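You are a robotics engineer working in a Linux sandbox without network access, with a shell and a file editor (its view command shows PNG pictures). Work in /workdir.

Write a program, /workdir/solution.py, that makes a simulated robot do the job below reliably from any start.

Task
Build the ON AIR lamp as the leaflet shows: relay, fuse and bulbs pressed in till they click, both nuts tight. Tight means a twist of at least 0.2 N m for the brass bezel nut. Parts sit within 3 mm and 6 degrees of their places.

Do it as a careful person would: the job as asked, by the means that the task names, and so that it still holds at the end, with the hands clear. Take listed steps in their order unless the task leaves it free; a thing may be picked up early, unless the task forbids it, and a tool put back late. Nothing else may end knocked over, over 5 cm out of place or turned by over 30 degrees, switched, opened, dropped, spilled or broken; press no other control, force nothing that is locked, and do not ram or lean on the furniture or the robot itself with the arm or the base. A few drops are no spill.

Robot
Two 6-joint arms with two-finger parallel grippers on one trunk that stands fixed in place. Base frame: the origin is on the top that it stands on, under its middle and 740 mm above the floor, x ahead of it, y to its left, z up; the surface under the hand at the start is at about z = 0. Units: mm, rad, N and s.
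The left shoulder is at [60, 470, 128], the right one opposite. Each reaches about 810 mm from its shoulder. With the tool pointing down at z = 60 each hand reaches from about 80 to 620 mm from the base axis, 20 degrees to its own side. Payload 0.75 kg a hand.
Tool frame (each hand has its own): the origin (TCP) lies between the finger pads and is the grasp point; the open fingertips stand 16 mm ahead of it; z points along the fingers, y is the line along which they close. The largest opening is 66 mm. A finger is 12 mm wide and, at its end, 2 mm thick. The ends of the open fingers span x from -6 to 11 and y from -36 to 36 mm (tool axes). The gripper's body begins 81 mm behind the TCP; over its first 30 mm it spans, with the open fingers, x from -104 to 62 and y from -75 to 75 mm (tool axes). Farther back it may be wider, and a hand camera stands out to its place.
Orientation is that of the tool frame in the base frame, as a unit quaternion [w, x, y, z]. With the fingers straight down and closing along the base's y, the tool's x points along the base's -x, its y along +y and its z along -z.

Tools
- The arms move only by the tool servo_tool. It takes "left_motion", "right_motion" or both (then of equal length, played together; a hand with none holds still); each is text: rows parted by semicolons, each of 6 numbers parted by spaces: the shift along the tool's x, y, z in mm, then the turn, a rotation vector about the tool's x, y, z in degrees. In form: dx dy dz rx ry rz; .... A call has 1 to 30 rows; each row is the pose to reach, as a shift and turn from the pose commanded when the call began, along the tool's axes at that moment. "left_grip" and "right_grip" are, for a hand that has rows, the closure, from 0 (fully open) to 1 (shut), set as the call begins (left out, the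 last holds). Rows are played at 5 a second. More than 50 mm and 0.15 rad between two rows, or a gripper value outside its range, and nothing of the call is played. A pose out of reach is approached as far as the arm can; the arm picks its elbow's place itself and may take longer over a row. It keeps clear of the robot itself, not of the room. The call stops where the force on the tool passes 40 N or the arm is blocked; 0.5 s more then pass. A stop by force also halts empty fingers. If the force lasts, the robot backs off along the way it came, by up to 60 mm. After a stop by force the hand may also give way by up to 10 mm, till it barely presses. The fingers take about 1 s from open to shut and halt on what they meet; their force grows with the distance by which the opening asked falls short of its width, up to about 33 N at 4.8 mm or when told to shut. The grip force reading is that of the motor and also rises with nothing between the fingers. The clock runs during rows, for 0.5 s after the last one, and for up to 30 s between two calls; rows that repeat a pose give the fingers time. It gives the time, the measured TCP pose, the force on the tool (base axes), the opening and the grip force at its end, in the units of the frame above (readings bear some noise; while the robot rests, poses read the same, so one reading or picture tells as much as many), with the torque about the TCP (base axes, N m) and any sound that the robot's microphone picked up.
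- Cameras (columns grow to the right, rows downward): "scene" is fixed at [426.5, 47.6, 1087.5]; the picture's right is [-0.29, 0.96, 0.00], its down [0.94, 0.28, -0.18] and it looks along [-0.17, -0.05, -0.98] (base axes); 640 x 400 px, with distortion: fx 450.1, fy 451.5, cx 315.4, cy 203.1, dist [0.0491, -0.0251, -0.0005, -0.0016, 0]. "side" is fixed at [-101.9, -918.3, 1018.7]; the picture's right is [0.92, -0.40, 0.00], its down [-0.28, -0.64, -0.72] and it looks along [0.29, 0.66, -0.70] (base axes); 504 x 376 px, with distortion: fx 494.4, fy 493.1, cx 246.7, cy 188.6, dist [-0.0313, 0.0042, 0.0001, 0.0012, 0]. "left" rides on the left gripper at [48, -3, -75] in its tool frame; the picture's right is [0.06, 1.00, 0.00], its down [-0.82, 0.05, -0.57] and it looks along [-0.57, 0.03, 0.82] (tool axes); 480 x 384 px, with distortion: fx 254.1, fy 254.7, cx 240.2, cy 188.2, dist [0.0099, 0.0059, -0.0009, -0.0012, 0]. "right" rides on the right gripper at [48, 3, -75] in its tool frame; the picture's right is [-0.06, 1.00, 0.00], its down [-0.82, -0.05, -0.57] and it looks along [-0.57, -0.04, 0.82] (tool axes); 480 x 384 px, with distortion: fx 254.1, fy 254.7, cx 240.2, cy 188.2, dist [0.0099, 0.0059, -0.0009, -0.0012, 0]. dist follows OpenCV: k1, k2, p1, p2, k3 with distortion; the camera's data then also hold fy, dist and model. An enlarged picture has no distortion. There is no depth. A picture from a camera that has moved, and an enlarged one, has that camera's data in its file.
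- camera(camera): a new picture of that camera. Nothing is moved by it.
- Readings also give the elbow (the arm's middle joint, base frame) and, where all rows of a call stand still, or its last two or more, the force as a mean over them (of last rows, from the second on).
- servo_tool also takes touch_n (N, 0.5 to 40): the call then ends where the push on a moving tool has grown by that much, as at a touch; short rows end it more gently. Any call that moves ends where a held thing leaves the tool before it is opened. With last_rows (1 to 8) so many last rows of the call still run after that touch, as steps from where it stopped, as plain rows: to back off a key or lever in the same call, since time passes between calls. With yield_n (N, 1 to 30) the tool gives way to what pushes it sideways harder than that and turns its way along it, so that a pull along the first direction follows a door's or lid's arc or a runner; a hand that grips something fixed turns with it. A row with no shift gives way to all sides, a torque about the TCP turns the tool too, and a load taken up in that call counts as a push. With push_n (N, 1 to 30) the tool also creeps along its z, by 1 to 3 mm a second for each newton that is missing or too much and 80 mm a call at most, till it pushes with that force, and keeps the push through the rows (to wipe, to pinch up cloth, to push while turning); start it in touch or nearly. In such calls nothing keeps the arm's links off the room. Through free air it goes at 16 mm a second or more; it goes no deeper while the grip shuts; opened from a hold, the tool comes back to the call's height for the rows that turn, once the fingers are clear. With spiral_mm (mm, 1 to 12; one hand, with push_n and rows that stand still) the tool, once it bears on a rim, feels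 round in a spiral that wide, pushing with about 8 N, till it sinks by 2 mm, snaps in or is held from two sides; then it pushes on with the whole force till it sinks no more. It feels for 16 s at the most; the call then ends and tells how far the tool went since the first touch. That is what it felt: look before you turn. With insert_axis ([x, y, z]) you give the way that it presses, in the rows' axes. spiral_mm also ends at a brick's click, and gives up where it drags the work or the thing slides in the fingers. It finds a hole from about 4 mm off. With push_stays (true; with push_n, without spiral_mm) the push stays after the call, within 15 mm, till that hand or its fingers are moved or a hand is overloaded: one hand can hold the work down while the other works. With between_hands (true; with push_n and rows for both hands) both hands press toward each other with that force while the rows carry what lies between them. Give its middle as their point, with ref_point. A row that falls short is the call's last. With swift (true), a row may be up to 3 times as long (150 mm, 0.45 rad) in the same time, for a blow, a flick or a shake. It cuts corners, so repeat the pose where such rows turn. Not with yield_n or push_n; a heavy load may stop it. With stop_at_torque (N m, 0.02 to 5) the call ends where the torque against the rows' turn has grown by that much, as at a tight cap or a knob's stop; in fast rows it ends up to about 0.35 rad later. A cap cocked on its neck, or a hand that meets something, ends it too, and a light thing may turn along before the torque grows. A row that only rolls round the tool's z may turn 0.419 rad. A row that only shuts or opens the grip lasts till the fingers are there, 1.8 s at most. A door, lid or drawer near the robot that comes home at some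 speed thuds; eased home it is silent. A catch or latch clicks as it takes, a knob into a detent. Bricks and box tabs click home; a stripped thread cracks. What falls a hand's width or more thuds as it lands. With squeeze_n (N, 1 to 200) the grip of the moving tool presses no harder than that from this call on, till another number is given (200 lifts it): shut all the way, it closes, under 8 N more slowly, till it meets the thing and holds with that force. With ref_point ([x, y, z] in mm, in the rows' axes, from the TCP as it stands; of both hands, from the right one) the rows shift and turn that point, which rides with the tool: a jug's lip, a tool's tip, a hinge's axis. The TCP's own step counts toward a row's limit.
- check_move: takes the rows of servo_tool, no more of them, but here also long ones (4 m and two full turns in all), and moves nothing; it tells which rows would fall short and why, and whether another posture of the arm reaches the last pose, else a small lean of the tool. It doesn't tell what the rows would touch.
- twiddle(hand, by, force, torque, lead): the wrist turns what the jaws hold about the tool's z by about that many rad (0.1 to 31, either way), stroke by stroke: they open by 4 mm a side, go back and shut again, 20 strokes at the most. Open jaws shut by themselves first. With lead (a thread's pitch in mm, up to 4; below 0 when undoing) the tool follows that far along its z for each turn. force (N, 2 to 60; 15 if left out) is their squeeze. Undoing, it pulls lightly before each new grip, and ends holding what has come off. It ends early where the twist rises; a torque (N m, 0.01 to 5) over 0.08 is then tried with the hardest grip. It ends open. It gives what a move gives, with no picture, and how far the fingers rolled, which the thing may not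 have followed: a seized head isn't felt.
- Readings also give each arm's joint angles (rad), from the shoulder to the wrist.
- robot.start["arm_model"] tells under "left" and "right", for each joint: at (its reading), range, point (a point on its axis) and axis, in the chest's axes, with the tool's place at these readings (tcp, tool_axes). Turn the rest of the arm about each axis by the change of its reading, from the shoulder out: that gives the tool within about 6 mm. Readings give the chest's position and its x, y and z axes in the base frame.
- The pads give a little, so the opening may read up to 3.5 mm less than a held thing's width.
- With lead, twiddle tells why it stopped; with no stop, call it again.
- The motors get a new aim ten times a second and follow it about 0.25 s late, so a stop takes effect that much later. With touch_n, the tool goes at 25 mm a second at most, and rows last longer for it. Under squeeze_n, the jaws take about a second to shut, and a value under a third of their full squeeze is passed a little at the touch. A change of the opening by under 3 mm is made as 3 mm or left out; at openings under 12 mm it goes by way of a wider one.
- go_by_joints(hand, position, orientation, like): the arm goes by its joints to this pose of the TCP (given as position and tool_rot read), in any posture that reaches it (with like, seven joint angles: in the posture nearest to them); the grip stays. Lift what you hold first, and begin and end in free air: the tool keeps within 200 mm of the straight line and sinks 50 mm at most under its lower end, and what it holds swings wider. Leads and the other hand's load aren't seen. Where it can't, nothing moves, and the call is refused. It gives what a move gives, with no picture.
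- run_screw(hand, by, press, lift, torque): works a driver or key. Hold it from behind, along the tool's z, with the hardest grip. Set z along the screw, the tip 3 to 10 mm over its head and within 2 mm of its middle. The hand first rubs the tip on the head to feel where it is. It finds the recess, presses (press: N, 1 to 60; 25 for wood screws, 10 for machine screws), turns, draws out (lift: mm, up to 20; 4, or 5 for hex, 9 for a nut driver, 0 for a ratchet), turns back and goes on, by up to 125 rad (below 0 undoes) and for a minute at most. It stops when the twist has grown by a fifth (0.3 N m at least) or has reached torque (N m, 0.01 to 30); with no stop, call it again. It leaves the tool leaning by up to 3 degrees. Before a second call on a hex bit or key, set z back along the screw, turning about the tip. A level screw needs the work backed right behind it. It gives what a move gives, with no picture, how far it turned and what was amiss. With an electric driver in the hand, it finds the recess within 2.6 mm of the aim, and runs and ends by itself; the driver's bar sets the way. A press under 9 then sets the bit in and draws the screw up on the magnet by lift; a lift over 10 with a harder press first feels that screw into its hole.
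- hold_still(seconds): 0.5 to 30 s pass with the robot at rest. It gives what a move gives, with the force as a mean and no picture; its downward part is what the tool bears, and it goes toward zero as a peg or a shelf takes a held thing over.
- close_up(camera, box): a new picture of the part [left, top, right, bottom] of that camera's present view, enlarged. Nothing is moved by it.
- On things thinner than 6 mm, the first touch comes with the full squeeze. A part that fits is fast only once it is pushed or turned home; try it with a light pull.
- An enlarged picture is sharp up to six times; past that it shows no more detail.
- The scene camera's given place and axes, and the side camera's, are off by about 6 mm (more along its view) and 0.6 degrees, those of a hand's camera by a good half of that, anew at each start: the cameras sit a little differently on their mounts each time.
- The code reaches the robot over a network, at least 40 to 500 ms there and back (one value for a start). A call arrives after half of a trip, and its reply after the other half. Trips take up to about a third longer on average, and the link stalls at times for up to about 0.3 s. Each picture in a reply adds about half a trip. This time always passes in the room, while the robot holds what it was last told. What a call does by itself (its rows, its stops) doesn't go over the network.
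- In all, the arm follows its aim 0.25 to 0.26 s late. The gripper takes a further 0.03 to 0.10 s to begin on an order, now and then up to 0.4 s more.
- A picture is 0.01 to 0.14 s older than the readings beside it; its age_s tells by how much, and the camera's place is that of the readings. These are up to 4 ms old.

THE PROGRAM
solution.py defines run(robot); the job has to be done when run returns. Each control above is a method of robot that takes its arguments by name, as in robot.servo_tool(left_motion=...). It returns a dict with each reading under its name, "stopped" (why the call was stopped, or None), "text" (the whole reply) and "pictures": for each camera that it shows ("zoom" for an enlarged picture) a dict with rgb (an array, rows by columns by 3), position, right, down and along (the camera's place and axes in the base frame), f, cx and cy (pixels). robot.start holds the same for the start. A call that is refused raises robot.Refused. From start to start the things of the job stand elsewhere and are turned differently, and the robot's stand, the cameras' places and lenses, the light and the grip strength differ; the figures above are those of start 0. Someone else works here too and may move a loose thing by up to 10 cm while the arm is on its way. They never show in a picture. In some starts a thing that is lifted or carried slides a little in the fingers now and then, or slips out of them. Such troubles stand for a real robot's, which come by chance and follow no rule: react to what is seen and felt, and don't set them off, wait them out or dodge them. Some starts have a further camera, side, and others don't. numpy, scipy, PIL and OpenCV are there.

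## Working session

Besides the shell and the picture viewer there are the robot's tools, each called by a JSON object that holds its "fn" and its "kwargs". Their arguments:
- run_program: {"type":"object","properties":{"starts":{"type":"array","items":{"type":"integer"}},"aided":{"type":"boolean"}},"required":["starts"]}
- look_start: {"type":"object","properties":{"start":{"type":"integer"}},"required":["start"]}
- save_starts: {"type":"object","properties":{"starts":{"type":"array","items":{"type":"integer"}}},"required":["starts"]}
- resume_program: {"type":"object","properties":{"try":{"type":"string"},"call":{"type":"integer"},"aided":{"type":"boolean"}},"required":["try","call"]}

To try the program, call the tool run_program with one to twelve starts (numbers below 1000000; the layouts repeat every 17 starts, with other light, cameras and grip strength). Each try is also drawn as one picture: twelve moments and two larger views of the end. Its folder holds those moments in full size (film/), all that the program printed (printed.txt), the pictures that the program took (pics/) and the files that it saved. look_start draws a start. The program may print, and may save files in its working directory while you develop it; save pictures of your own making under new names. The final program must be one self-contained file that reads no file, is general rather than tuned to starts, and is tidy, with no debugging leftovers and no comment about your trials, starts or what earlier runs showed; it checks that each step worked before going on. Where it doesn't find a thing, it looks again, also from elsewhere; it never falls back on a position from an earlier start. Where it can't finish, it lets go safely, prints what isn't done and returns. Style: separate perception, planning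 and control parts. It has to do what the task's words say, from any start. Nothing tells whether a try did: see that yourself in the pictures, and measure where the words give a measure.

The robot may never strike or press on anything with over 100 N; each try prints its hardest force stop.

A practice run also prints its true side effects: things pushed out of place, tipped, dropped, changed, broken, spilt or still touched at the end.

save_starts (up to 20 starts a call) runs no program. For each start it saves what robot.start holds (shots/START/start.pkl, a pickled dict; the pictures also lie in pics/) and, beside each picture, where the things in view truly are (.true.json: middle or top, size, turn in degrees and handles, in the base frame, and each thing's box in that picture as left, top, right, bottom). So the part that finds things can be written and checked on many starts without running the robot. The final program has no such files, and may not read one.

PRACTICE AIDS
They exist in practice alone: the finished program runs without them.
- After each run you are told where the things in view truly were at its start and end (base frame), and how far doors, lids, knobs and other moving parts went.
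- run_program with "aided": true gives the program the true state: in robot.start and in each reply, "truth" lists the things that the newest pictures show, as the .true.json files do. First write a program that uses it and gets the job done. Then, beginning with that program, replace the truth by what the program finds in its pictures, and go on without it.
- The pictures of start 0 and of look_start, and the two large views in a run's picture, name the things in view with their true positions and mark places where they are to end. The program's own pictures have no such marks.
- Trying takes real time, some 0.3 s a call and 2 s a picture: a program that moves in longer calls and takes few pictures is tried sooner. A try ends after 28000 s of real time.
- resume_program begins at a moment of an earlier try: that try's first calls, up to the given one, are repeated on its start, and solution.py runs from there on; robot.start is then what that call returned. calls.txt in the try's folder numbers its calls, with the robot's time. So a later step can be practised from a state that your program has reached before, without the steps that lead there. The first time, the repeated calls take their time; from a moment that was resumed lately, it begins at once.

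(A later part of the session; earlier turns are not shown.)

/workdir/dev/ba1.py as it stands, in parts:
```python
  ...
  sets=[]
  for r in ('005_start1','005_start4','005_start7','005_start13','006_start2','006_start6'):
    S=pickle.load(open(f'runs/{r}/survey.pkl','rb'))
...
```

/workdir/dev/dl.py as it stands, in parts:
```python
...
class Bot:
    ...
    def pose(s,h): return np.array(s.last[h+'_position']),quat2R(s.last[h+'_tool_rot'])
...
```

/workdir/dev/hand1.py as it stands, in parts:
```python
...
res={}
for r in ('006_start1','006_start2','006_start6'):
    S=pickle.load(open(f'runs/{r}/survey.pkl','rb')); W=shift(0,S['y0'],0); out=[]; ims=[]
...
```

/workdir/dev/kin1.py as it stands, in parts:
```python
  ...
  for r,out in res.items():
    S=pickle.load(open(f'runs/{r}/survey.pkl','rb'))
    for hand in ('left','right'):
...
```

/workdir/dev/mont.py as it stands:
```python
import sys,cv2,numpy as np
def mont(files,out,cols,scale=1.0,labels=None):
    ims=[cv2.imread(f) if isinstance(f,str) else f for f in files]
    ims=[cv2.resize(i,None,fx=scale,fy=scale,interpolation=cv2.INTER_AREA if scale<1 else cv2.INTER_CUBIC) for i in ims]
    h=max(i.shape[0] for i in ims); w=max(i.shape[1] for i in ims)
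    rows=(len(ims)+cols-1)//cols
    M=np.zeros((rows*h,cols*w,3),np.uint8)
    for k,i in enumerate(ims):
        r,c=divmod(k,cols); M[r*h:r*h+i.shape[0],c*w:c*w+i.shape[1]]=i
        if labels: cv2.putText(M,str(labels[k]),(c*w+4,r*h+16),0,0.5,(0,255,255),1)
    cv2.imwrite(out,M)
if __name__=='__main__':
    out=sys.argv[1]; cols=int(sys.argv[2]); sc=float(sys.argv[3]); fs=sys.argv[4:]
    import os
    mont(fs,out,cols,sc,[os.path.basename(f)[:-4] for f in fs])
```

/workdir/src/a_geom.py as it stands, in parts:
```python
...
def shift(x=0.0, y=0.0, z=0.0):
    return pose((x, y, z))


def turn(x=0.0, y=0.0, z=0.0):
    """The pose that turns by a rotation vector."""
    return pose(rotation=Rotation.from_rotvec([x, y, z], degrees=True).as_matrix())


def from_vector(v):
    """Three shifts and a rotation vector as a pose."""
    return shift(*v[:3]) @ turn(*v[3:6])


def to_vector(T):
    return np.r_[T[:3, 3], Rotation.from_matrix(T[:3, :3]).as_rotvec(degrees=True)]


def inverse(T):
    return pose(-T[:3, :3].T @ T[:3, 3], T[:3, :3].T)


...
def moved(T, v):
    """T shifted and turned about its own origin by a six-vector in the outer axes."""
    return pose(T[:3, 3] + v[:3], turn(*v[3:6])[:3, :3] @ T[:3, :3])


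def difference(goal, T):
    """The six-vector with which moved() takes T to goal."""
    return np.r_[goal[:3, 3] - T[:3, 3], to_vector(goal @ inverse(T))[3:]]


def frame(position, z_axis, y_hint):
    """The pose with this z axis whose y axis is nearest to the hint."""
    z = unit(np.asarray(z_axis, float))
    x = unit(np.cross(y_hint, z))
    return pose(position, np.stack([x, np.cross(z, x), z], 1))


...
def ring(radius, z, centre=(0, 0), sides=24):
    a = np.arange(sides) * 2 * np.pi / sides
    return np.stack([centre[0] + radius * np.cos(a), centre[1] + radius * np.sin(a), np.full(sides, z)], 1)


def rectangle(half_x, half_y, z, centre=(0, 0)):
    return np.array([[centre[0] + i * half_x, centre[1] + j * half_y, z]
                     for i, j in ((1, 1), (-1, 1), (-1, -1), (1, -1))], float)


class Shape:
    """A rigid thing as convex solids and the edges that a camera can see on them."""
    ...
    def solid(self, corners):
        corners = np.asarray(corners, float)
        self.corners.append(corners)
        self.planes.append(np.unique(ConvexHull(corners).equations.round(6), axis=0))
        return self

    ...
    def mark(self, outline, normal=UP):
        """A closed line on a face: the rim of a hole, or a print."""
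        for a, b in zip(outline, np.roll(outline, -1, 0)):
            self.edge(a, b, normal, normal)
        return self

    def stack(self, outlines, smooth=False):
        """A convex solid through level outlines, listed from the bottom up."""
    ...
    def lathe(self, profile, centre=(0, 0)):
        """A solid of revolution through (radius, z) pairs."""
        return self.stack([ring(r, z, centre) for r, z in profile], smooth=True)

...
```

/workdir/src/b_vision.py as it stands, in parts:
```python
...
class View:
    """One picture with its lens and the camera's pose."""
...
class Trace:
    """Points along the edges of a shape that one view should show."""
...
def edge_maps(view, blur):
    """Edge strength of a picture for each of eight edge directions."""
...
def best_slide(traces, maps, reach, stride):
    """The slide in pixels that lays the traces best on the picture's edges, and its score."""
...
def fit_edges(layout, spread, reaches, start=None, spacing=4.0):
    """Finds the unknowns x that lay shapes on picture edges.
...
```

```bash
cd /workdir; cat > src/c_kit.py <<'E'


# ======================================================================================
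# The kit. The world frame lies on the table under the middle of the lamp's base: x points
# away from the reader of the letters, y along the lamp toward the O, z up.
# ======================================================================================

MAT_TOP, BASE_TOP, STUD_TOP, HOLDER_TOP = 10.0, 26.0, 91.0, 24.0
MAT_CENTRE, MAT_HALF = (85.0, 0.0), (160.0, 400.0)
STUDS = (158.0, -158.0)
CELLS = (120.0, 72.0, 24.0, -24.0, -72.0, -120.0)
LETTER_CELLS = {"O": 120.0, "N": 72.0, "A": -24.0, "I": -72.0, "R": -120.0}
RELAY_SOCKET, FUSE_SOCKET = (12.0, 24.0), (-14.0, 24.0)
HOLDERS = [(185.0, side * y) for side in (1, -1) for y in (260.0, 310.0, 360.0)]
RELAY_HOLDER = (120.0, 235.0)
RAILS = ((203.0, 96.0), (203.0, -96.0))


def make_board():
    """Everything that is fixed: the mat, the lamp's base with its studs, the holders and the rails."""
    board = Shape().mark(rectangle(*MAT_HALF, MAT_TOP, MAT_CENTRE)).box(40, 175, MAT_TOP, BASE_TOP)
    for y in LETTER_CELLS.values():
        board.mark(ring(8.1, BASE_TOP + 0.1, (0, y))).mark(ring(4.95, BASE_TOP + 0.1, (0, y)))
    board.mark(ring(4.5, BASE_TOP, FUSE_SOCKET)).mark(rectangle(5.2, 7.2, BASE_TOP, RELAY_SOCKET))
    for y in STUDS:
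        board.lathe([(2.75, BASE_TOP), (2.75, STUD_TOP)], (0, y))
    for centre in HOLDERS:
        board.box(17, 17, MAT_TOP, HOLDER_TOP, centre).mark(ring(5.6, HOLDER_TOP, centre))
    board.box(17, 17, MAT_TOP, HOLDER_TOP, RELAY_HOLDER)
    for centre in RAILS:
        board.solid(np.vstack([rectangle(35, 4, z, centre) for z in (MAT_TOP, MAT_TOP + 8)]))
    return board


def make_grid():
    grid = Shape().box(29, 146, 0, 40)
    for y in CELLS:
        grid.mark(rectangle(25, 22, 40, (0, y)))
    for y in STUDS:
        grid.box(14, 12, 0, 43, (0, y)).mark(ring(3.65, 43, (0, y)))
    return grid


def make_bezel():
    bezel = Shape().box(29, 172, 0, 8)
    for y in LETTER_CELLS.values():
        bezel.mark(rectangle(22.4, 20.4, 8, (0, y)))
    for y in STUDS:
        bezel.mark(ring(3.7, 8, (0, y)))
    return bezel


BOARD, GRID, BEZEL = make_board(), make_grid(), make_bezel()
E
cat > src/e_arm.py <<'E'


# ======================================================================================
# Control, part 1: kinematics, calibration and motion of one arm.
# ======================================================================================

JOINTS = [0, 1, 3, 4, 5, 6]


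def about_y(a):
    c, s = np.cos(a), np.sin(a)
    return np.array([[c, 0, s], [0, 1, 0], [-s, 0, c]])


def about_z(a):
    c, s = np.cos(a), np.sin(a)
    return np.array([[c, -s, 0], [s, c, 0], [0, 0, 1]])


class Chain:
    """The nominal arm in the robot's base frame; joint angles are in radians."""

    def __init__(self, model, chest):
        points, at = np.array(model["point"])[JOINTS], np.array(model["at"])[JOINTS]
        self.shoulder = points[1] + chest
        self.sense = np.sign(model["axis"][0][2])
        self.limits = np.array(model["range"])[JOINTS]
        upper = points[2] - points[1]
        self.lengths = [np.linalg.norm(v) for v in (upper, points[4] - points[2], model["tcp"] - points[4])]
        self.crank = np.arctan2(upper @ about_z(self.sense * at[0])[:, 0], upper[2]) - at[1]

    def links(self, q):
        """The tool's pose, a point on each joint's axis, and the axes."""
        plane = about_z(self.sense * q[0])
        forearm = plane @ about_y(q[1] + q[2])
        rolled = forearm @ about_z(self.sense * q[3])
        tool = rolled @ about_y(q[4]) @ about_z(self.sense * q[5])
        elbow = self.shoulder + self.lengths[0] * (plane @ about_y(q[1] + self.crank))[:, 2]
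        wrist = elbow + self.lengths[1] * forearm[:, 2]
        axes = [self.sense * UP, plane[:, 1], plane[:, 1], self.sense * forearm[:, 2], rolled[:, 1],
                self.sense * tool[:, 2]]
        points = [self.shoulder, self.shoulder, elbow, wrist, wrist, wrist]
        return pose(wrist + self.lengths[2] * tool[:, 2], tool), np.array(points), np.array(axes)

    def forward(self, q):
        return self.links(q)[0]

    def solve(self, T):
        """Joint angles, with the elbow up and the wrist bent down, or None if T is too far."""
        reach = T[:3, 3] - self.lengths[2] * T[:3, 2] - self.shoulder
        a, b, c = self.lengths[0], self.lengths[1], np.linalg.norm(reach)
        if not abs(a - b) + 1 < c < a + b - 0.1:
            return None
        swing, slope = np.arctan2(reach[1], reach[0]), np.arccos(reach[2] / c)
        upper = slope - np.arccos((a * a + c * c - b * b) / (2 * a * c))
        fore = slope + np.arccos((b * b + c * c - a * a) / (2 * b * c))
        rest = (about_z(swing) @ about_y(fore)).T @ T[:3, :3]
        return np.array([self.sense * swing, upper - self.crank, fore - upper + self.crank,
                         self.sense * np.arctan2(rest[1, 2], rest[0, 2]), np.arccos(np.clip(rest[2, 2], -1, 1)),
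                         self.sense * np.arctan2(rest[2, 1], -rest[2, 0])])

    def weight_torques(self, q):
        """Rough torque (N m) of the arm's own weight on each joint."""
        tool, points, axes = self.links(q)
        middles = ((points[1] + points[2]) / 2, (points[2] + points[3]) / 2, (points[3] + tool[:3, 3]) / 2)
        torques = np.zeros(6)
        for middle, kilograms, last in zip(middles, (0.8, 1.0, 0.7), (2, 3, 5)):
            lever = middle - points[:last]
            torques[:last] += kilograms * 9.81e-3 * (lever[:, 0] * axes[:last, 1] - lever[:, 1] * axes[:last, 0])
        return torques


class Calibration:
    """Where the hand and its camera truly are in the world, given the joint readings.

    Unknowns: the place of the arm's foot (6), the joints' zero offsets (6), their give under the
    arm's weight (6) and the seat of the camera on the hand (6).
    """

    SPREAD = np.r_[15, 15, 8, 0.7, 0.7, 1.0, 1.5, 1.0, 1.5, 3.0, 2.0, 1.5,
                   0.01, 0.1, 0.2, 0.3, 0.3, 0.01, 4, 4, 4, 0.4, 0.4, 0.4]

    def __init__(self, chain, base, mount):
        self.chain, self.base, self.mount = chain, base, mount
        self.x, self.covariance = np.zeros(24), np.diag(self.SPREAD ** 2)
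        self.sightings, self.seat_sighting = [], None

    def foot(self, x):
        return self.base @ shift(300, 0, 0) @ from_vector(x[:6]) @ shift(-300, 0, 0)

    def slack(self, q, x):
        return np.radians(x[6:12] + x[12:18] * self.chain.weight_torques(q))

    def seat(self, x=None):
        """The camera's pose in the tool frame."""
        return moved(self.mount, (self.x if x is None else x)[18:])

    def tool(self, q, x=None):
        x = self.x if x is None else x
        return self.foot(x) @ self.chain.forward(q + self.slack(q, x))

    def camera(self, q, x=None):
        return self.tool(q, x) @ self.seat(x)

    def joints(self, T):
        """The readings at which the tool truly has this world pose, or None."""
        q = self.chain.solve(inverse(self.foot(self.x)) @ T)
        return None if q is None else q - self.slack(q - np.radians(self.x[6:12]), self.x)

    def camera_slope(self, q, x):
        T = self.camera(q, x)
        return np.stack([difference(self.camera(q, x + d), T) for d in np.eye(24) * 0.01], 1) / 0.01

    def doubt(self, q):
        """Spread of the camera's place (mm) and of its turn (degrees) at these readings."""
        J = self.camera_slope(q, self.x)
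        variance = np.diag(J @ self.covariance @ J.T)
        return np.sqrt(variance[:3].max()), np.sqrt(variance[3:].max())

    def add(self, q, T, covariance):
        """Takes in one camera pose that was measured in the world."""
        floor = np.diag(np.r_[np.full(3, 0.15), np.full(3, 0.04)] ** 2)
        self.sightings.append((q, T, np.linalg.inv(covariance + floor)))
        self.update()

    def update(self):
        slopes = [self.camera_slope(q, self.x) for q, _, _ in self.sightings]
        for tolerance in (1e4, 100.0, 15.0, 15.0):
            matrix = np.diag(self.SPREAD ** -2.0)
            vector = -matrix @ self.x
            for J, (q, T, information) in zip(slopes, self.sightings):
                error = difference(T, self.camera(q))
                weighted = J.T @ information / (1 + error @ information @ error / tolerance)
                matrix, vector = matrix + weighted @ J, vector + weighted @ error
            if self.seat_sighting is not None:
                offset, information = self.seat_sighting
                matrix[18:, 18:] += information
                vector[18:] += information @ (offset - self.x[18:])
            self.covariance = np.linalg.inv(matrix)
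            self.x = self.x + self.covariance @ vector
E
cat > dev/core.py <<'E'
import sys,glob,pickle,os,time; sys.path.insert(0,'/workdir/dev')
for _f in sorted(glob.glob('/workdir/src/*.py')): exec(compile(open(_f).read(),_f,'exec'))
np.set_printoptions(precision=2,suppress=True,linewidth=170)
def draw(entries,scale=1,gamma=False):
    out={}
    for e in entries:
        v=e[0]; rgb=(np.sqrt(v.rgb/255.)*255).astype(np.uint8) if gamma else v.rgb
        im=out.setdefault(id(v),cv2.resize(rgb,None,fx=scale,fy=scale,interpolation=cv2.INTER_CUBIC))
        t=Trace(*e,spacing=6/scale)
        for u,w in (t.pixels+0.5)*scale-0.5:
            cv2.circle(im,(int(round(u*16)),int(round(w*16))),10,(255,0,255),-1,cv2.LINE_AA,4)
    return [np.ascontiguousarray(i[:,:,::-1]) for i in out.values()]
from mont import mont
E
cat > dev/cal1.py <<'E'
from core import *
from dl import quat2R
def with_loose(y=None):
    return [(BOARD,np.eye(4)),(GRID,shift(110,0,10)),(BEZEL,shift(203,0,18))]
def locate(v,cal,q,things,screens=()):
    T=cal.camera(q); dp,dr=cal.doubt(q)
    reach=3*np.hypot(dp/200,np.radians(dr))*v.focal[0]
    def lay(T): return [(v,s,inverse(T)@P,[(s2,inverse(T)@P2) for s2,P2 in things if s2 is not s]+list(screens)) for s,P in things]
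    if reach>6:
        maps=edge_maps(v,2.0); best=None
        for roll in (np.arange(-2,3)*dr if dr>0.7 else [0]):
            R=T@turn(0,0,roll); sl,sc=best_slide([Trace(*e,spacing=6) for e in lay(R)],maps,min(reach,60),2)
            if best is None or sc>best[0]: best=(sc,R@turn(*np.degrees(np.array([sl[1],-sl[0]])/v.focal[0]),0))
        T=best[1]
    f=fit_edges(lambda x:lay(moved(T,x)),np.r_[np.full(3,2*dp+1),np.full(3,2*dr+.3)],[12,9,7,5,4,3,2,2] if reach>6 else [5,3,2,2])
    return moved(T,f.x),f,reach
if __name__=='__main__':
  for r in ('006_start1','006_start2','006_start6'):
    S=pickle.load(open(f'runs/{r}/survey.pkl','rb'))
    for hand in ('left','right'):
        ch=Chain(S['model'][hand],np.array([0,0,128.])); D=[h for h in S['hand'] if h['hand']==hand]
        mounts=np.array([to_vector(inverse(ch.forward(np.array(h['q'])[JOINTS]))@View(h['pic']).given) for h in D])
        m2=np.array([to_vector(inverse(pose(*h['pose']))@View(h['pic']).given) for h in D])
        print(r,hand,np.round(ch.lengths,2),np.degrees(ch.crank),mounts.mean(0),mounts.std(0),m2.mean(0),m2.std(0))
        mount=from_vector(m2.mean(0))
        cal=Calibration(ch,shift(-260+12,-S['y0']-10,4),mount); t=time.time(); errs=[]
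        for h in D:
            v=View(h['pic']); q=ch.solve(v.given@inverse(mount)); pred=cal.camera(q)
            T,f,reach=locate(v,cal,q,with_loose())
            e=difference(T@inverse(mount),pred@inverse(mount)); errs.append(f'{np.linalg.norm(e[:3]):.1f}/{f.support:.2f}')
            if f.support>0.4: cal.add(q,T,f.covariance*4)
        print('  ',' '.join(errs),'%.1fs'%(time.time()-t)); print('  ',cal.x)
E
python3 dev/cal1.py
```

```text
006_start1 left [305.92 300.05 199.72] 11.224370929828545 [ 48.25  -2.98 -74.4  -28.04 -26.47  83.65] [0.31 0.28 0.25 0.04 0.07 0.05] [ 48.22  -2.92 -74.51 -28.02 -26.47  83.69] [0.2  0.25 0.16 0.06 0.09 0.05]
   14.1/0.75 6.7/0.86 1.1/0.85 1.2/0.84 0.7/0.71 0.3/0.65 0.4/0.68 0.2/0.71 0.2/0.76 0.4/0.74 0.5/0.82 0.2/0.86 0.2/0.76 0.3/0.82 0.4/0.87 0.1/0.86 0.5/0.76 0.1/0.80 0.3/0.77 0.1/0.72 0.3/0.86 0.2/0.68 0.3/0.85 0.2/0.69 0.5/0.75 6.0s
   [-10.46  10.17  -2.09  -0.05  -0.44   0.14   0.12   0.34   0.35   0.05  -0.34  -0.97   0.     0.    -0.09  -0.09  -0.01   0.    -5.33   0.93   0.56  -0.04  -0.18   0.06]
006_start1 right [305.87 300.02 199.71] 11.234002868740292 [ 48.09   1.68 -74.34 -26.92 -28.56  90.31] [1.17 0.88 0.38 0.08 0.05 0.04] [ 48.1    1.69 -74.44 -26.89 -28.53  90.29] [1.15 0.82 0.28 0.07 0.06 0.05]
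   11.7/0.37 21.7/0.68 5.1/0.85 1.5/0.78 0.7/0.69 0.6/0.76 0.1/0.83 0.2/0.54 0.5/0.80 0.4/0.67 0.5/0.72 0.4/0.81 0.1/0.67 0.8/0.64 0.5/0.49 0.5/0.55 0.3/0.78 0.5/0.82 0.2/0.66 0.3/0.67 0.5/0.75 0.4/0.60 0.3/0.77 0.3/0.83 0.2/0.62 0.5/0.73 5.3s
   [-9.82  7.26 -4.08 -0.03  0.17 -0.65 -0.36 -0.14 -0.3   2.63 -0.01  0.61  0.   -0.01  0.04  0.02 -0.05  0.    1.21  2.62  3.32 -0.06 -0.2   0.02]
006_start2 left [305.87 299.98 199.73] 11.221342047587157 [ 47.93  -3.15 -74.39 -28.12 -26.42  83.59] [0.3  0.24 0.29 0.06 0.06 0.07] [ 47.87  -3.   -74.44 -28.08 -26.4   83.62] [0.18 0.25 0.17 0.06 0.06 0.06]
   13.6/0.65 2.9/0.81 3.7/0.85 1.9/0.88 1.0/0.65 0.7/0.52 0.7/0.70 0.6/0.72 0.4/0.61 0.1/0.59 0.6/0.76 0.3/0.88 0.2/0.56 0.3/0.78 0.5/0.85 0.3/0.79 0.3/0.60 0.2/0.66 0.3/0.71 0.2/0.63 0.3/0.79 0.1/0.48 0.3/0.84 0.3/0.51 0.2/0.58 4.2s
   [-7.11 12.98 -3.51 -0.23  0.29  0.26 -0.56 -0.18 -0.21  2.54  1.26 -2.01  0.   -0.    0.    0.04 -0.04  0.   -1.62 -3.46  0.96 -0.33 -0.54  0.17]
006_start2 right [305.88 299.98 199.82] 11.22542126158034 [ 47.22   3.18 -74.51 -26.95 -28.61  90.24] [0.59 1.06 0.32 0.08 0.06 0.07] [ 47.26   3.13 -74.39 -26.92 -28.55  90.2 ] [0.57 1.04 0.23 0.06 0.04 0.05]
   17.6/0.77 1.4/0.76 3.4/0.89 1.9/0.85 0.9/0.79 0.1/0.89 0.2/0.87 0.2/0.74 0.2/0.87 0.2/0.78 0.2/0.82 0.3/0.87 0.0/0.80 0.3/0.74 0.5/0.83 0.2/0.80 0.2/0.87 0.6/0.83 0.2/0.76 0.7/0.87 0.2/0.82 0.1/0.79 0.2/0.78 0.2/0.94 0.3/0.74 0.4/0.76 5.7s
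   [-12.57   8.37  -5.79  -0.23   0.2   -0.21   0.92  -0.2   -0.04  -2.05  -0.41  -0.19   0.    -0.01   0.02  -0.     0.04   0.    -1.73   2.76  -5.18   0.27  -0.29  -0.04]
006_start6 left [305.86 299.99 199.73] 11.232789393425099 [ 48.15  -2.91 -74.43 -28.12 -26.47  83.56] [0.33 0.32 0.28 0.05 0.04 0.04] [ 48.2   -2.9  -74.41 -28.09 -26.45  83.62] [0.25 0.27 0.17 0.06 0.05 0.04]
   16.9/0.73 2.5/0.85 0.4/0.81 1.4/0.85 0.6/0.72 0.3/0.68 0.5/0.67 0.4/0.72 0.4/0.72 0.3/0.68 0.4/0.79 0.2/0.83 0.4/0.69 0.3/0.75 0.2/0.87 0.3/0.81 0.4/0.74 0.2/0.76 0.2/0.74 0.4/0.69 0.2/0.89 0.4/0.63 0.3/0.84 0.4/0.68 0.3/0.68 3.6s
   [-8.56 14.47 -1.89 -0.24 -0.09  0.41 -0.83 -0.09  0.37  4.06 -0.47  0.62  0.   -0.   -0.05 -0.01 -0.05  0.   -1.3   0.76 -0.57 -0.38  0.11 -0.05]
006_start6 right [305.87 299.96 199.72] 11.233853233718794 [ 48.1    1.68 -74.33 -26.9  -28.56  90.24] [1.18 0.87 0.35 0.07 0.05 0.05] [ 48.15   1.67 -74.44 -26.87 -28.51  90.2 ] [1.19 0.86 0.32 0.06 0.05 0.05]
   13.0/0.36 30.1/0.67 10.6/0.90 1.0/0.83 0.7/0.78 0.3/0.78 0.3/0.86 0.2/0.54 0.2/0.81 0.0/0.72 0.3/0.75 0.2/0.81 0.2/0.69 0.5/0.65 0.5/0.59 0.3/0.58 0.1/0.80 0.2/0.82 0.2/0.69 0.4/0.70 0.1/0.79 0.2/0.68 0.1/0.76 0.2/0.90 0.5/0.67 0.2/0.72 3.7s
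   [-16.38   8.88  -3.26  -0.11  -0.35  -0.51   0.58   0.26   0.09  -0.31  -2.24  -2.29   0.     0.    -0.02  -0.04   0.02   0.     0.17   3.09   1.08  -0.04  -0.33  -0.19]
```

```bash
cd /workdir; ls; ls src dev runs; cat src/a_geom.py
```

```text
dev
pics
runs
shots
solution.py
src
start0
view
dev:
__pycache__
ba1.py
cal1.py
core.py
dims.pkl
dl.py
hand1.pkl
hand1.py
kin1.py
mont.py
plot.py
rect.py
t1.py
t2.py

runs:
002_start1
003_start11
004_start11
005_start1
005_start13
005_start4
005_start7
006_start1
006_start2
006_start6
007_start14
008_start14

src:
a_geom.py
b_vision.py
c_kit.py
e_arm.py
import cv2
import numpy as np
from scipy.spatial import ConvexHull
from scipy.spatial.transform import Rotation

# ======================================================================================
# Geometry: poses are 4 x 4 matrices, lengths in mm, angles in degrees unless noted.
# ======================================================================================

UP = np.array([0.0, 0.0, 1.0])


def unit(v):
    return v / np.maximum(np.linalg.norm(v, axis=-1, keepdims=True), 1e-12)


def pose(position=(0, 0, 0), rotation=None):
    T = np.eye(4)
    T[:3, 3] = position
    if rotation is not None:
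        T[:3, :3] = rotation
    return T


def shift(x=0.0, y=0.0, z=0.0):
    return pose((x, y, z))


def turn(x=0.0, y=0.0, z=0.0):
    """The pose that turns by a rotation vector."""
    return pose(rotation=Rotation.from_rotvec([x, y, z], degrees=True).as_matrix())


def from_vector(v):
    """Three shifts and a rotation vector as a pose."""
    return shift(*v[:3]) @ turn(*v[3:6])


def to_vector(T):
    return np.r_[T[:3, 3], Rotation.from_matrix(T[:3, :3]).as_rotvec(degrees=True)]


def inverse(T):
    return pose(-T[:3, :3].T @ T[:3, 3], T[:3, :3].T)


def apply(T, points):
    return np.asarray(points, float) @ T[:3, :3].T + T[:3, 3]


def moved(T, v):
    """T shifted and turned about its own origin by a six-vector in the outer axes."""
    return pose(T[:3, 3] + v[:3], turn(*v[3:6])[:3, :3] @ T[:3, :3])


def difference(goal, T):
    """The six-vector with which moved() takes T to goal."""
    return np.r_[goal[:3, 3] - T[:3, 3], to_vector(goal @ inverse(T))[3:]]


def frame(position, z_axis, y_hint):
    """The pose with this z axis whose y axis is nearest to the hint."""
    z = unit(np.asarray(z_axis, float))
    x = unit(np.cross(y_hint, z))
    return pose(position, np.stack([x, np.cross(z, x), z], 1))


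def angle_between(a, b):
    return float(np.degrees(np.arccos(np.clip(unit(a) @ unit(b), -1, 1))))


def heading(v):
    return float(np.degrees(np.arctan2(v[1], v[0])))


def wrapped(angle, period=360.0):
    return (angle + period / 2) % period - period / 2


def ring(radius, z, centre=(0, 0), sides=24):
    a = np.arange(sides) * 2 * np.pi / sides
    return np.stack([centre[0] + radius * np.cos(a), centre[1] + radius * np.sin(a), np.full(sides, z)], 1)


def rectangle(half_x, half_y, z, centre=(0, 0)):
    return np.array([[centre[0] + i * half_x, centre[1] + j * half_y, z]
                     for i, j in ((1, 1), (-1, 1), (-1, -1), (1, -1))], float)


class Shape:
    """A rigid thing as convex solids and the edges that a camera can see on them."""

    def __init__(self):
        self.corners, self.planes, self._edges = [], [], []

    def solid(self, corners):
        corners = np.asarray(corners, float)
        self.corners.append(corners)
        self.planes.append(np.unique(ConvexHull(corners).equations.round(6), axis=0))
        return self

    def edge(self, a, b, normal_1, normal_2, smooth=False):
        """An edge between two faces; a smooth one shows only on the outline."""
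        self._edges.append(np.r_[a, b, normal_1, normal_2, float(smooth)])
        return self

    def mark(self, outline, normal=UP):
        """A closed line on a face: the rim of a hole, or a print."""
        for a, b in zip(outline, np.roll(outline, -1, 0)):
            self.edge(a, b, normal, normal)
        return self

    def stack(self, outlines, smooth=False):
        """A convex solid through level outlines, listed from the bottom up."""
        self.solid(np.vstack(outlines))
        following = [np.roll(o, -1, 0) for o in outlines]
        sides = [unit(np.cross(following[k] - outlines[k], outlines[k + 1] - outlines[k]))
                 for k in range(len(outlines) - 1)]
        faces = [np.tile(-UP, (len(outlines[0]), 1))] + sides + [np.tile(UP, (len(outlines[0]), 1))]
        for k, outline in enumerate(outlines):
            for i, corner in enumerate(outline):
                self.edge(corner, following[k][i], faces[k][i], faces[k + 1][i], 0 < k < len(sides))
                if k < len(sides):
                    self.edge(corner, outlines[k + 1][i], sides[k][i - 1], sides[k][i], smooth)
        return self

    def box(self, half_x, half_y, z0, z1, centre=(0, 0)):
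        return self.stack([rectangle(half_x, half_y, z, centre) for z in (z0, z1)])

    def lathe(self, profile, centre=(0, 0)):
        """A solid of revolution through (radius, z) pairs."""
        return self.stack([ring(r, z, centre) for r, z in profile], smooth=True)

    @property
    def edges(self):
        if isinstance(self._edges, list):
            self._edges = np.array(self._edges)
        return self._edges

    def hides(self, eye, points):
        """Which points lie behind this shape, seen from the eye (all in its own frame)."""
        hidden = np.zeros(len(points), bool)
        rays = points - eye
        end = 1 - 0.4 / np.maximum(np.linalg.norm(rays, axis=1), 1e-6)
        for planes in self.planes:
            start = planes[:, :3] @ eye + planes[:, 3] + 0.03
            slope = rays @ planes[:, :3].T
            slope[np.abs(slope) < 1e-9] = 1e-9
            t = -start / slope
            enter = np.where(slope < 0, t, 0).max(1)
            hidden |= enter < np.minimum(np.where(slope > 0, t, 1).min(1), end)
        return hidden

    def clearance(self, points):
        """Lower bound of each point's distance from this shape; negative inside."""
        return np.min([(points @ p[:, :3].T + p[:, 3]).max(1) for p in self.planes], axis=0)
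```

```bash
cd /workdir; cat src/b_vision.py; cat src/c_kit.py
```

```text
# ======================================================================================
# Perception, part 1: cameras and the fitting of shapes to the edges in their pictures.
# ======================================================================================

class View:
    """One picture with its lens and the camera's pose."""

    def __init__(self, picture, T=None):
        self.rgb = picture["rgb"]
        self.focal = np.array([picture["f"], picture.get("fy", picture["f"])], float)
        self.centre = np.array([picture["cx"], picture["cy"]], float)
        self.dist = np.array(picture.get("dist", np.zeros(5)), float)
        axes = np.stack([picture["right"], picture["down"], picture["along"]], 1)
        self.given = pose(picture["position"], Rotation.from_matrix(axes).as_matrix())
        self.T = self.given if T is None else T
        self.size = np.array(self.rgb.shape[1::-1])
        self.tone = cv2.GaussianBlur(np.sqrt(self.rgb.astype(np.float32) + 4), (0, 0), 0.7)

    def pixels(self, local):
        """Pixels of points given in the camera's own frame."""
        x, y = (local[:, :2] / np.maximum(local[:, 2:], 1.0)).T
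        k1, k2, p1, p2, k3 = self.dist
        r2 = x * x + y * y
        near = np.minimum(r2, 2.5)
        gain = 1 + near * (k1 + near * (k2 + near * k3))
        return self.centre + self.focal * np.stack([x * gain + 2 * p1 * x * y + p2 * (r2 + 2 * x * x),
                                                    y * gain + p1 * (r2 + 2 * y * y) + 2 * p2 * x * y], 1)

    def project(self, points):
        return self.pixels(apply(inverse(self.T), np.atleast_2d(points)))

    def contains(self, pixels, margin=0.0):
        return ((pixels >= margin) & (pixels <= self.size - 1 - margin)).all(-1)

    def rays(self, pixels):
        K = np.array([[self.focal[0], 0, self.centre[0]], [0, self.focal[1], self.centre[1]], [0, 0, 1]])
        flat = cv2.undistortPoints(np.asarray(pixels, float).reshape(-1, 1, 2), K, self.dist).reshape(-1, 2)
        return unit(np.c_[flat, np.ones(len(flat))] @ self.T[:3, :3].T)

    def on_level(self, pixels, z):
        """The points at height z that these pixels show."""
        rays = self.rays(pixels)
        return self.T[:3, 3] + rays * ((z - self.T[2, 3]) / rays[:, 2])[:, None]

    def sample(self, pixels, image=None):
        image = self.tone if image is None else image
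        pixels = np.asarray(pixels, np.float32)
        grid = pixels.reshape(-1, pixels.shape[-2], 2)
        values = cv2.remap(image, grid[..., 0], grid[..., 1], cv2.INTER_LINEAR, borderMode=cv2.BORDER_REPLICATE)
        return values.reshape(pixels.shape[:-1] + image.shape[2:])


class Trace:
    """Points along the edges of a shape that one view should show."""

    def __init__(self, view, shape, relative, screens=(), spacing=4.0):
        """relative is the shape's pose in the camera's frame; screens are (shape, pose) pairs in that frame."""
        edges, eye = shape.edges, inverse(relative)[:3, 3]
        sight = unit(eye - (edges[:, :3] + edges[:, 3:6]) / 2)
        front_1, front_2 = (sight * edges[:, 6:9]).sum(1), (sight * edges[:, 9:12]).sum(1)
        outline = front_1 * front_2 < 0
        index = np.flatnonzero(np.where(edges[:, 12] > 0, outline, np.maximum(front_1, front_2) > 0.05))
        a, b = (apply(relative, edges[index, k:k + 3]) for k in (0, 3))
        length = np.linalg.norm(view.pixels(a) - view.pixels(b), axis=1) / spacing
        count = np.minimum(length + (index * 0.618) % 1, 150).astype(int)
        self.index = np.repeat(index, count)
        self.share = np.concatenate([(np.arange(n) + 0.5) / n for n in count] + [np.zeros(0)])[:, None]
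        self.view, self.points = view, self.points_on(shape)
        local = apply(relative, self.points)
        keep = (local[:, 2] > 20) & view.contains(view.pixels(local), 3)
        keep[keep] = ~shape.hides(eye, self.points[keep])
        for screen, T in screens:
            to_screen = inverse(T)
            keep[keep] = ~screen.hides(to_screen[:3, 3], apply(to_screen, local[keep]))
        self.index, self.share, self.points = self.index[keep], self.share[keep], self.points[keep]
        self.outline = outline[self.index]
        self.pixels = view.pixels(local[keep])
        ahead = self.points + 0.2 * unit(edges[self.index, 3:6] - edges[self.index, :3])
        self.along = unit(view.pixels(apply(relative, ahead)) - self.pixels)
        self.normal = self.along[:, ::-1] * [1, -1]

    def __len__(self):
        return len(self.points)

    def points_on(self, shape):
        edges = shape.edges[self.index]
        return edges[:, :3] + self.share * (edges[:, 3:6] - edges[:, :3])

    def measure(self, reach):
        """For each point, the offset in pixels to the likeliest picture edge, and that edge's weight."""
        step = 0.5 if reach < 8 else 1.0
        offsets = np.arange(-reach - 2 * step, reach + 2.5 * step, step)
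        line = self.pixels[:, None] + offsets[None, :, None] * self.normal[:, None]
        profile = sum(self.view.sample(line + s * self.along[:, None]) for s in (-1.5, 0, 1.5)) / 3
        slope = np.linalg.norm(profile[:, 2:] - profile[:, :-2], axis=2) / (2 * step)
        before, middle, after = slope[:, :-2], slope[:, 1:-1], slope[:, 2:]
        offsets = offsets[2:-2]
        peak = (middle >= before) & (middle > after)
        merit = peak * middle / (middle + EDGE_STRONG) * np.exp(-0.5 * (offsets / (0.7 * reach)) ** 2)
        rows, best = np.arange(len(self)), merit.argmax(1)
        before, middle, after = before[rows, best], middle[rows, best], after[rows, best]
        fine = 0.5 * (before - after) / np.minimum(before - 2 * middle + after, -1e-6)
        weight = peak[rows, best] * np.clip((middle - EDGE_FAINT) / EDGE_STRONG, 0, 1)
        return offsets[best] + step * np.clip(fine, -0.5, 0.5), weight


EDGE_FAINT, EDGE_STRONG = 0.12, 0.5


def edge_maps(view, blur):
    """Edge strength of a picture for each of eight edge directions."""
    gx, gy = (cv2.Sobel(view.tone, cv2.CV_32F, *d, ksize=3) / 8 for d in ((1, 0), (0, 1)))
    xx, xy, yy = (gx * gx).sum(2), (gx * gy).sum(2), (gy * gy).sum(2)
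    total = np.sqrt(xx + yy) + 1e-6
    strength = np.clip((total - EDGE_FAINT) / EDGE_STRONG, 0, 1)
    maps = []
    for a in np.arange(8) * np.pi / 8:
        c, s = np.cos(a), np.sin(a)
        share = (c * c * xx + 2 * c * s * xy + s * s * yy) / total ** 2
        maps.append(cv2.GaussianBlur((strength * (share ** 4 - 0.15)).astype(np.float32), (0, 0), blur))
    return np.array(maps)


def best_slide(traces, maps, reach, stride):
    """The slide in pixels that lays the traces best on the picture's edges, and its score."""
    pixels = np.round(np.vstack([t.pixels for t in traces])).astype(int)
    normal = np.vstack([t.normal for t in traces])
    bins = np.round(np.arctan2(normal[:, 1], normal[:, 0]) / (np.pi / 8)).astype(int) % 8
    reach = int(np.ceil(reach / stride)) * stride
    padded = np.pad(maps, ((0, 0), (reach, reach), (reach, reach)))
    score = np.zeros((2 * reach // stride + 1,) * 2, np.float32)
    for (u, v), k in zip(pixels, bins):
        score += padded[k, v:v + 2 * reach + 1:stride, u:u + 2 * reach + 1:stride]
    row, column = np.unravel_index(score.argmax(), score.shape)
    return np.array([column, row]) * stride - reach, float(score.max()) / max(len(pixels), 1)


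class Fit:
    """The result of fit_edges: the unknowns, their covariance and how well the edges agree."""

    def __init__(self, x, covariance, support, count):
        self.x, self.covariance, self.support, self.count = x, covariance, support, count


def fit_edges(layout, spread, reaches, start=None, spacing=4.0):
    """Finds the unknowns x that lay shapes on picture edges.

    layout(x) lists (view, shape, its pose in that camera, screens); x is expected at 0 +- spread.
    reaches are the search widths in pixels, from the first round to the last.
    """
    spread = np.asarray(spread, float)
    x = np.zeros(len(spread)) if start is None else np.array(start, float)
    prior = np.diag(spread ** -2.0)
    normal_matrix, support, count = prior, 0.0, 0
    for reach in reaches:
        entries = layout(x)
        traces = [Trace(*entry, spacing=spacing) for entry in entries]
        used = [k for k, trace in enumerate(traces) if len(trace)]
        count = sum(len(trace) for trace in traces)
        if count < 12:
            return Fit(x, np.diag(spread ** 2), 0.0, count)
        offset, weight = (np.concatenate(part) for part in zip(*(traces[k].measure(reach) for k in used)))
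        columns = []
        for nudge in np.eye(len(x)) * 0.01:
            nudged = layout(x + nudge)
            columns.append(np.concatenate([
                ((traces[k].view.pixels(apply(nudged[k][2], traces[k].points_on(nudged[k][1])))
                  - traces[k].pixels) * traces[k].normal).sum(1) for k in used]) / 0.01)
        J, step = np.stack(columns, 1), np.zeros(len(x))
        for scale in (0.6, 0.4, 0.25, 0.25):
            width = max(scale * reach, 0.6)
            trust = weight / (1 + ((offset - J @ step) / width) ** 2) ** 2 / (3 * width) ** 2
            normal_matrix = J.T @ (J * trust[:, None]) + prior
            step = np.linalg.solve(normal_matrix, J.T @ (trust * offset) - prior @ x)
        x = x + step
        support = float(np.mean((weight > 0.15) & (np.abs(offset - J @ step) < 1.5)))
    return Fit(x, np.linalg.inv(normal_matrix), support, count)


# ======================================================================================
# The kit. The world frame lies on the table under the middle of the lamp's base: x points
# away from the reader of the letters, y along the lamp toward the O, z up.
# ======================================================================================

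MAT_TOP, BASE_TOP, STUD_TOP, HOLDER_TOP = 10.0, 26.0, 91.0, 24.0
MAT_CENTRE, MAT_HALF = (85.0, 0.0), (160.0, 400.0)
STUDS = (158.0, -158.0)
CELLS = (120.0, 72.0, 24.0, -24.0, -72.0, -120.0)
LETTER_CELLS = {"O": 120.0, "N": 72.0, "A": -24.0, "I": -72.0, "R": -120.0}
RELAY_SOCKET, FUSE_SOCKET = (12.0, 24.0), (-14.0, 24.0)
HOLDERS = [(185.0, side * y) for side in (1, -1) for y in (260.0, 310.0, 360.0)]
RELAY_HOLDER = (120.0, 235.0)
RAILS = ((203.0, 96.0), (203.0, -96.0))


def make_board():
    """Everything that is fixed: the mat, the lamp's base with its studs, the holders and the rails."""
    board = Shape().mark(rectangle(*MAT_HALF, MAT_TOP, MAT_CENTRE)).box(40, 175, MAT_TOP, BASE_TOP)
    for y in LETTER_CELLS.values():
        board.mark(ring(8.1, BASE_TOP + 0.1, (0, y))).mark(ring(4.95, BASE_TOP + 0.1, (0, y)))
    board.mark(ring(4.5, BASE_TOP, FUSE_SOCKET)).mark(rectangle(5.2, 7.2, BASE_TOP, RELAY_SOCKET))
    for y in STUDS:
        board.lathe([(2.75, BASE_TOP), (2.75, STUD_TOP)], (0, y))
    for centre in HOLDERS:
        board.box(17, 17, MAT_TOP, HOLDER_TOP, centre).mark(ring(5.6, HOLDER_TOP, centre))
    board.box(17, 17, MAT_TOP, HOLDER_TOP, RELAY_HOLDER)
    for centre in RAILS:
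        board.solid(np.vstack([rectangle(35, 4, z, centre) for z in (MAT_TOP, MAT_TOP + 8)]))
    return board


def make_grid():
    grid = Shape().box(29, 146, 0, 40)
    for y in CELLS:
        grid.mark(rectangle(25, 22, 40, (0, y)))
    for y in STUDS:
        grid.box(14, 12, 0, 43, (0, y)).mark(ring(3.65, 43, (0, y)))
    return grid


def make_bezel():
    bezel = Shape().box(29, 172, 0, 8)
    for y in LETTER_CELLS.values():
        bezel.mark(rectangle(22.4, 20.4, 8, (0, y)))
    for y in STUDS:
        bezel.mark(ring(3.7, 8, (0, y)))
    return bezel


BOARD, GRID, BEZEL = make_board(), make_grid(), make_bezel()
```

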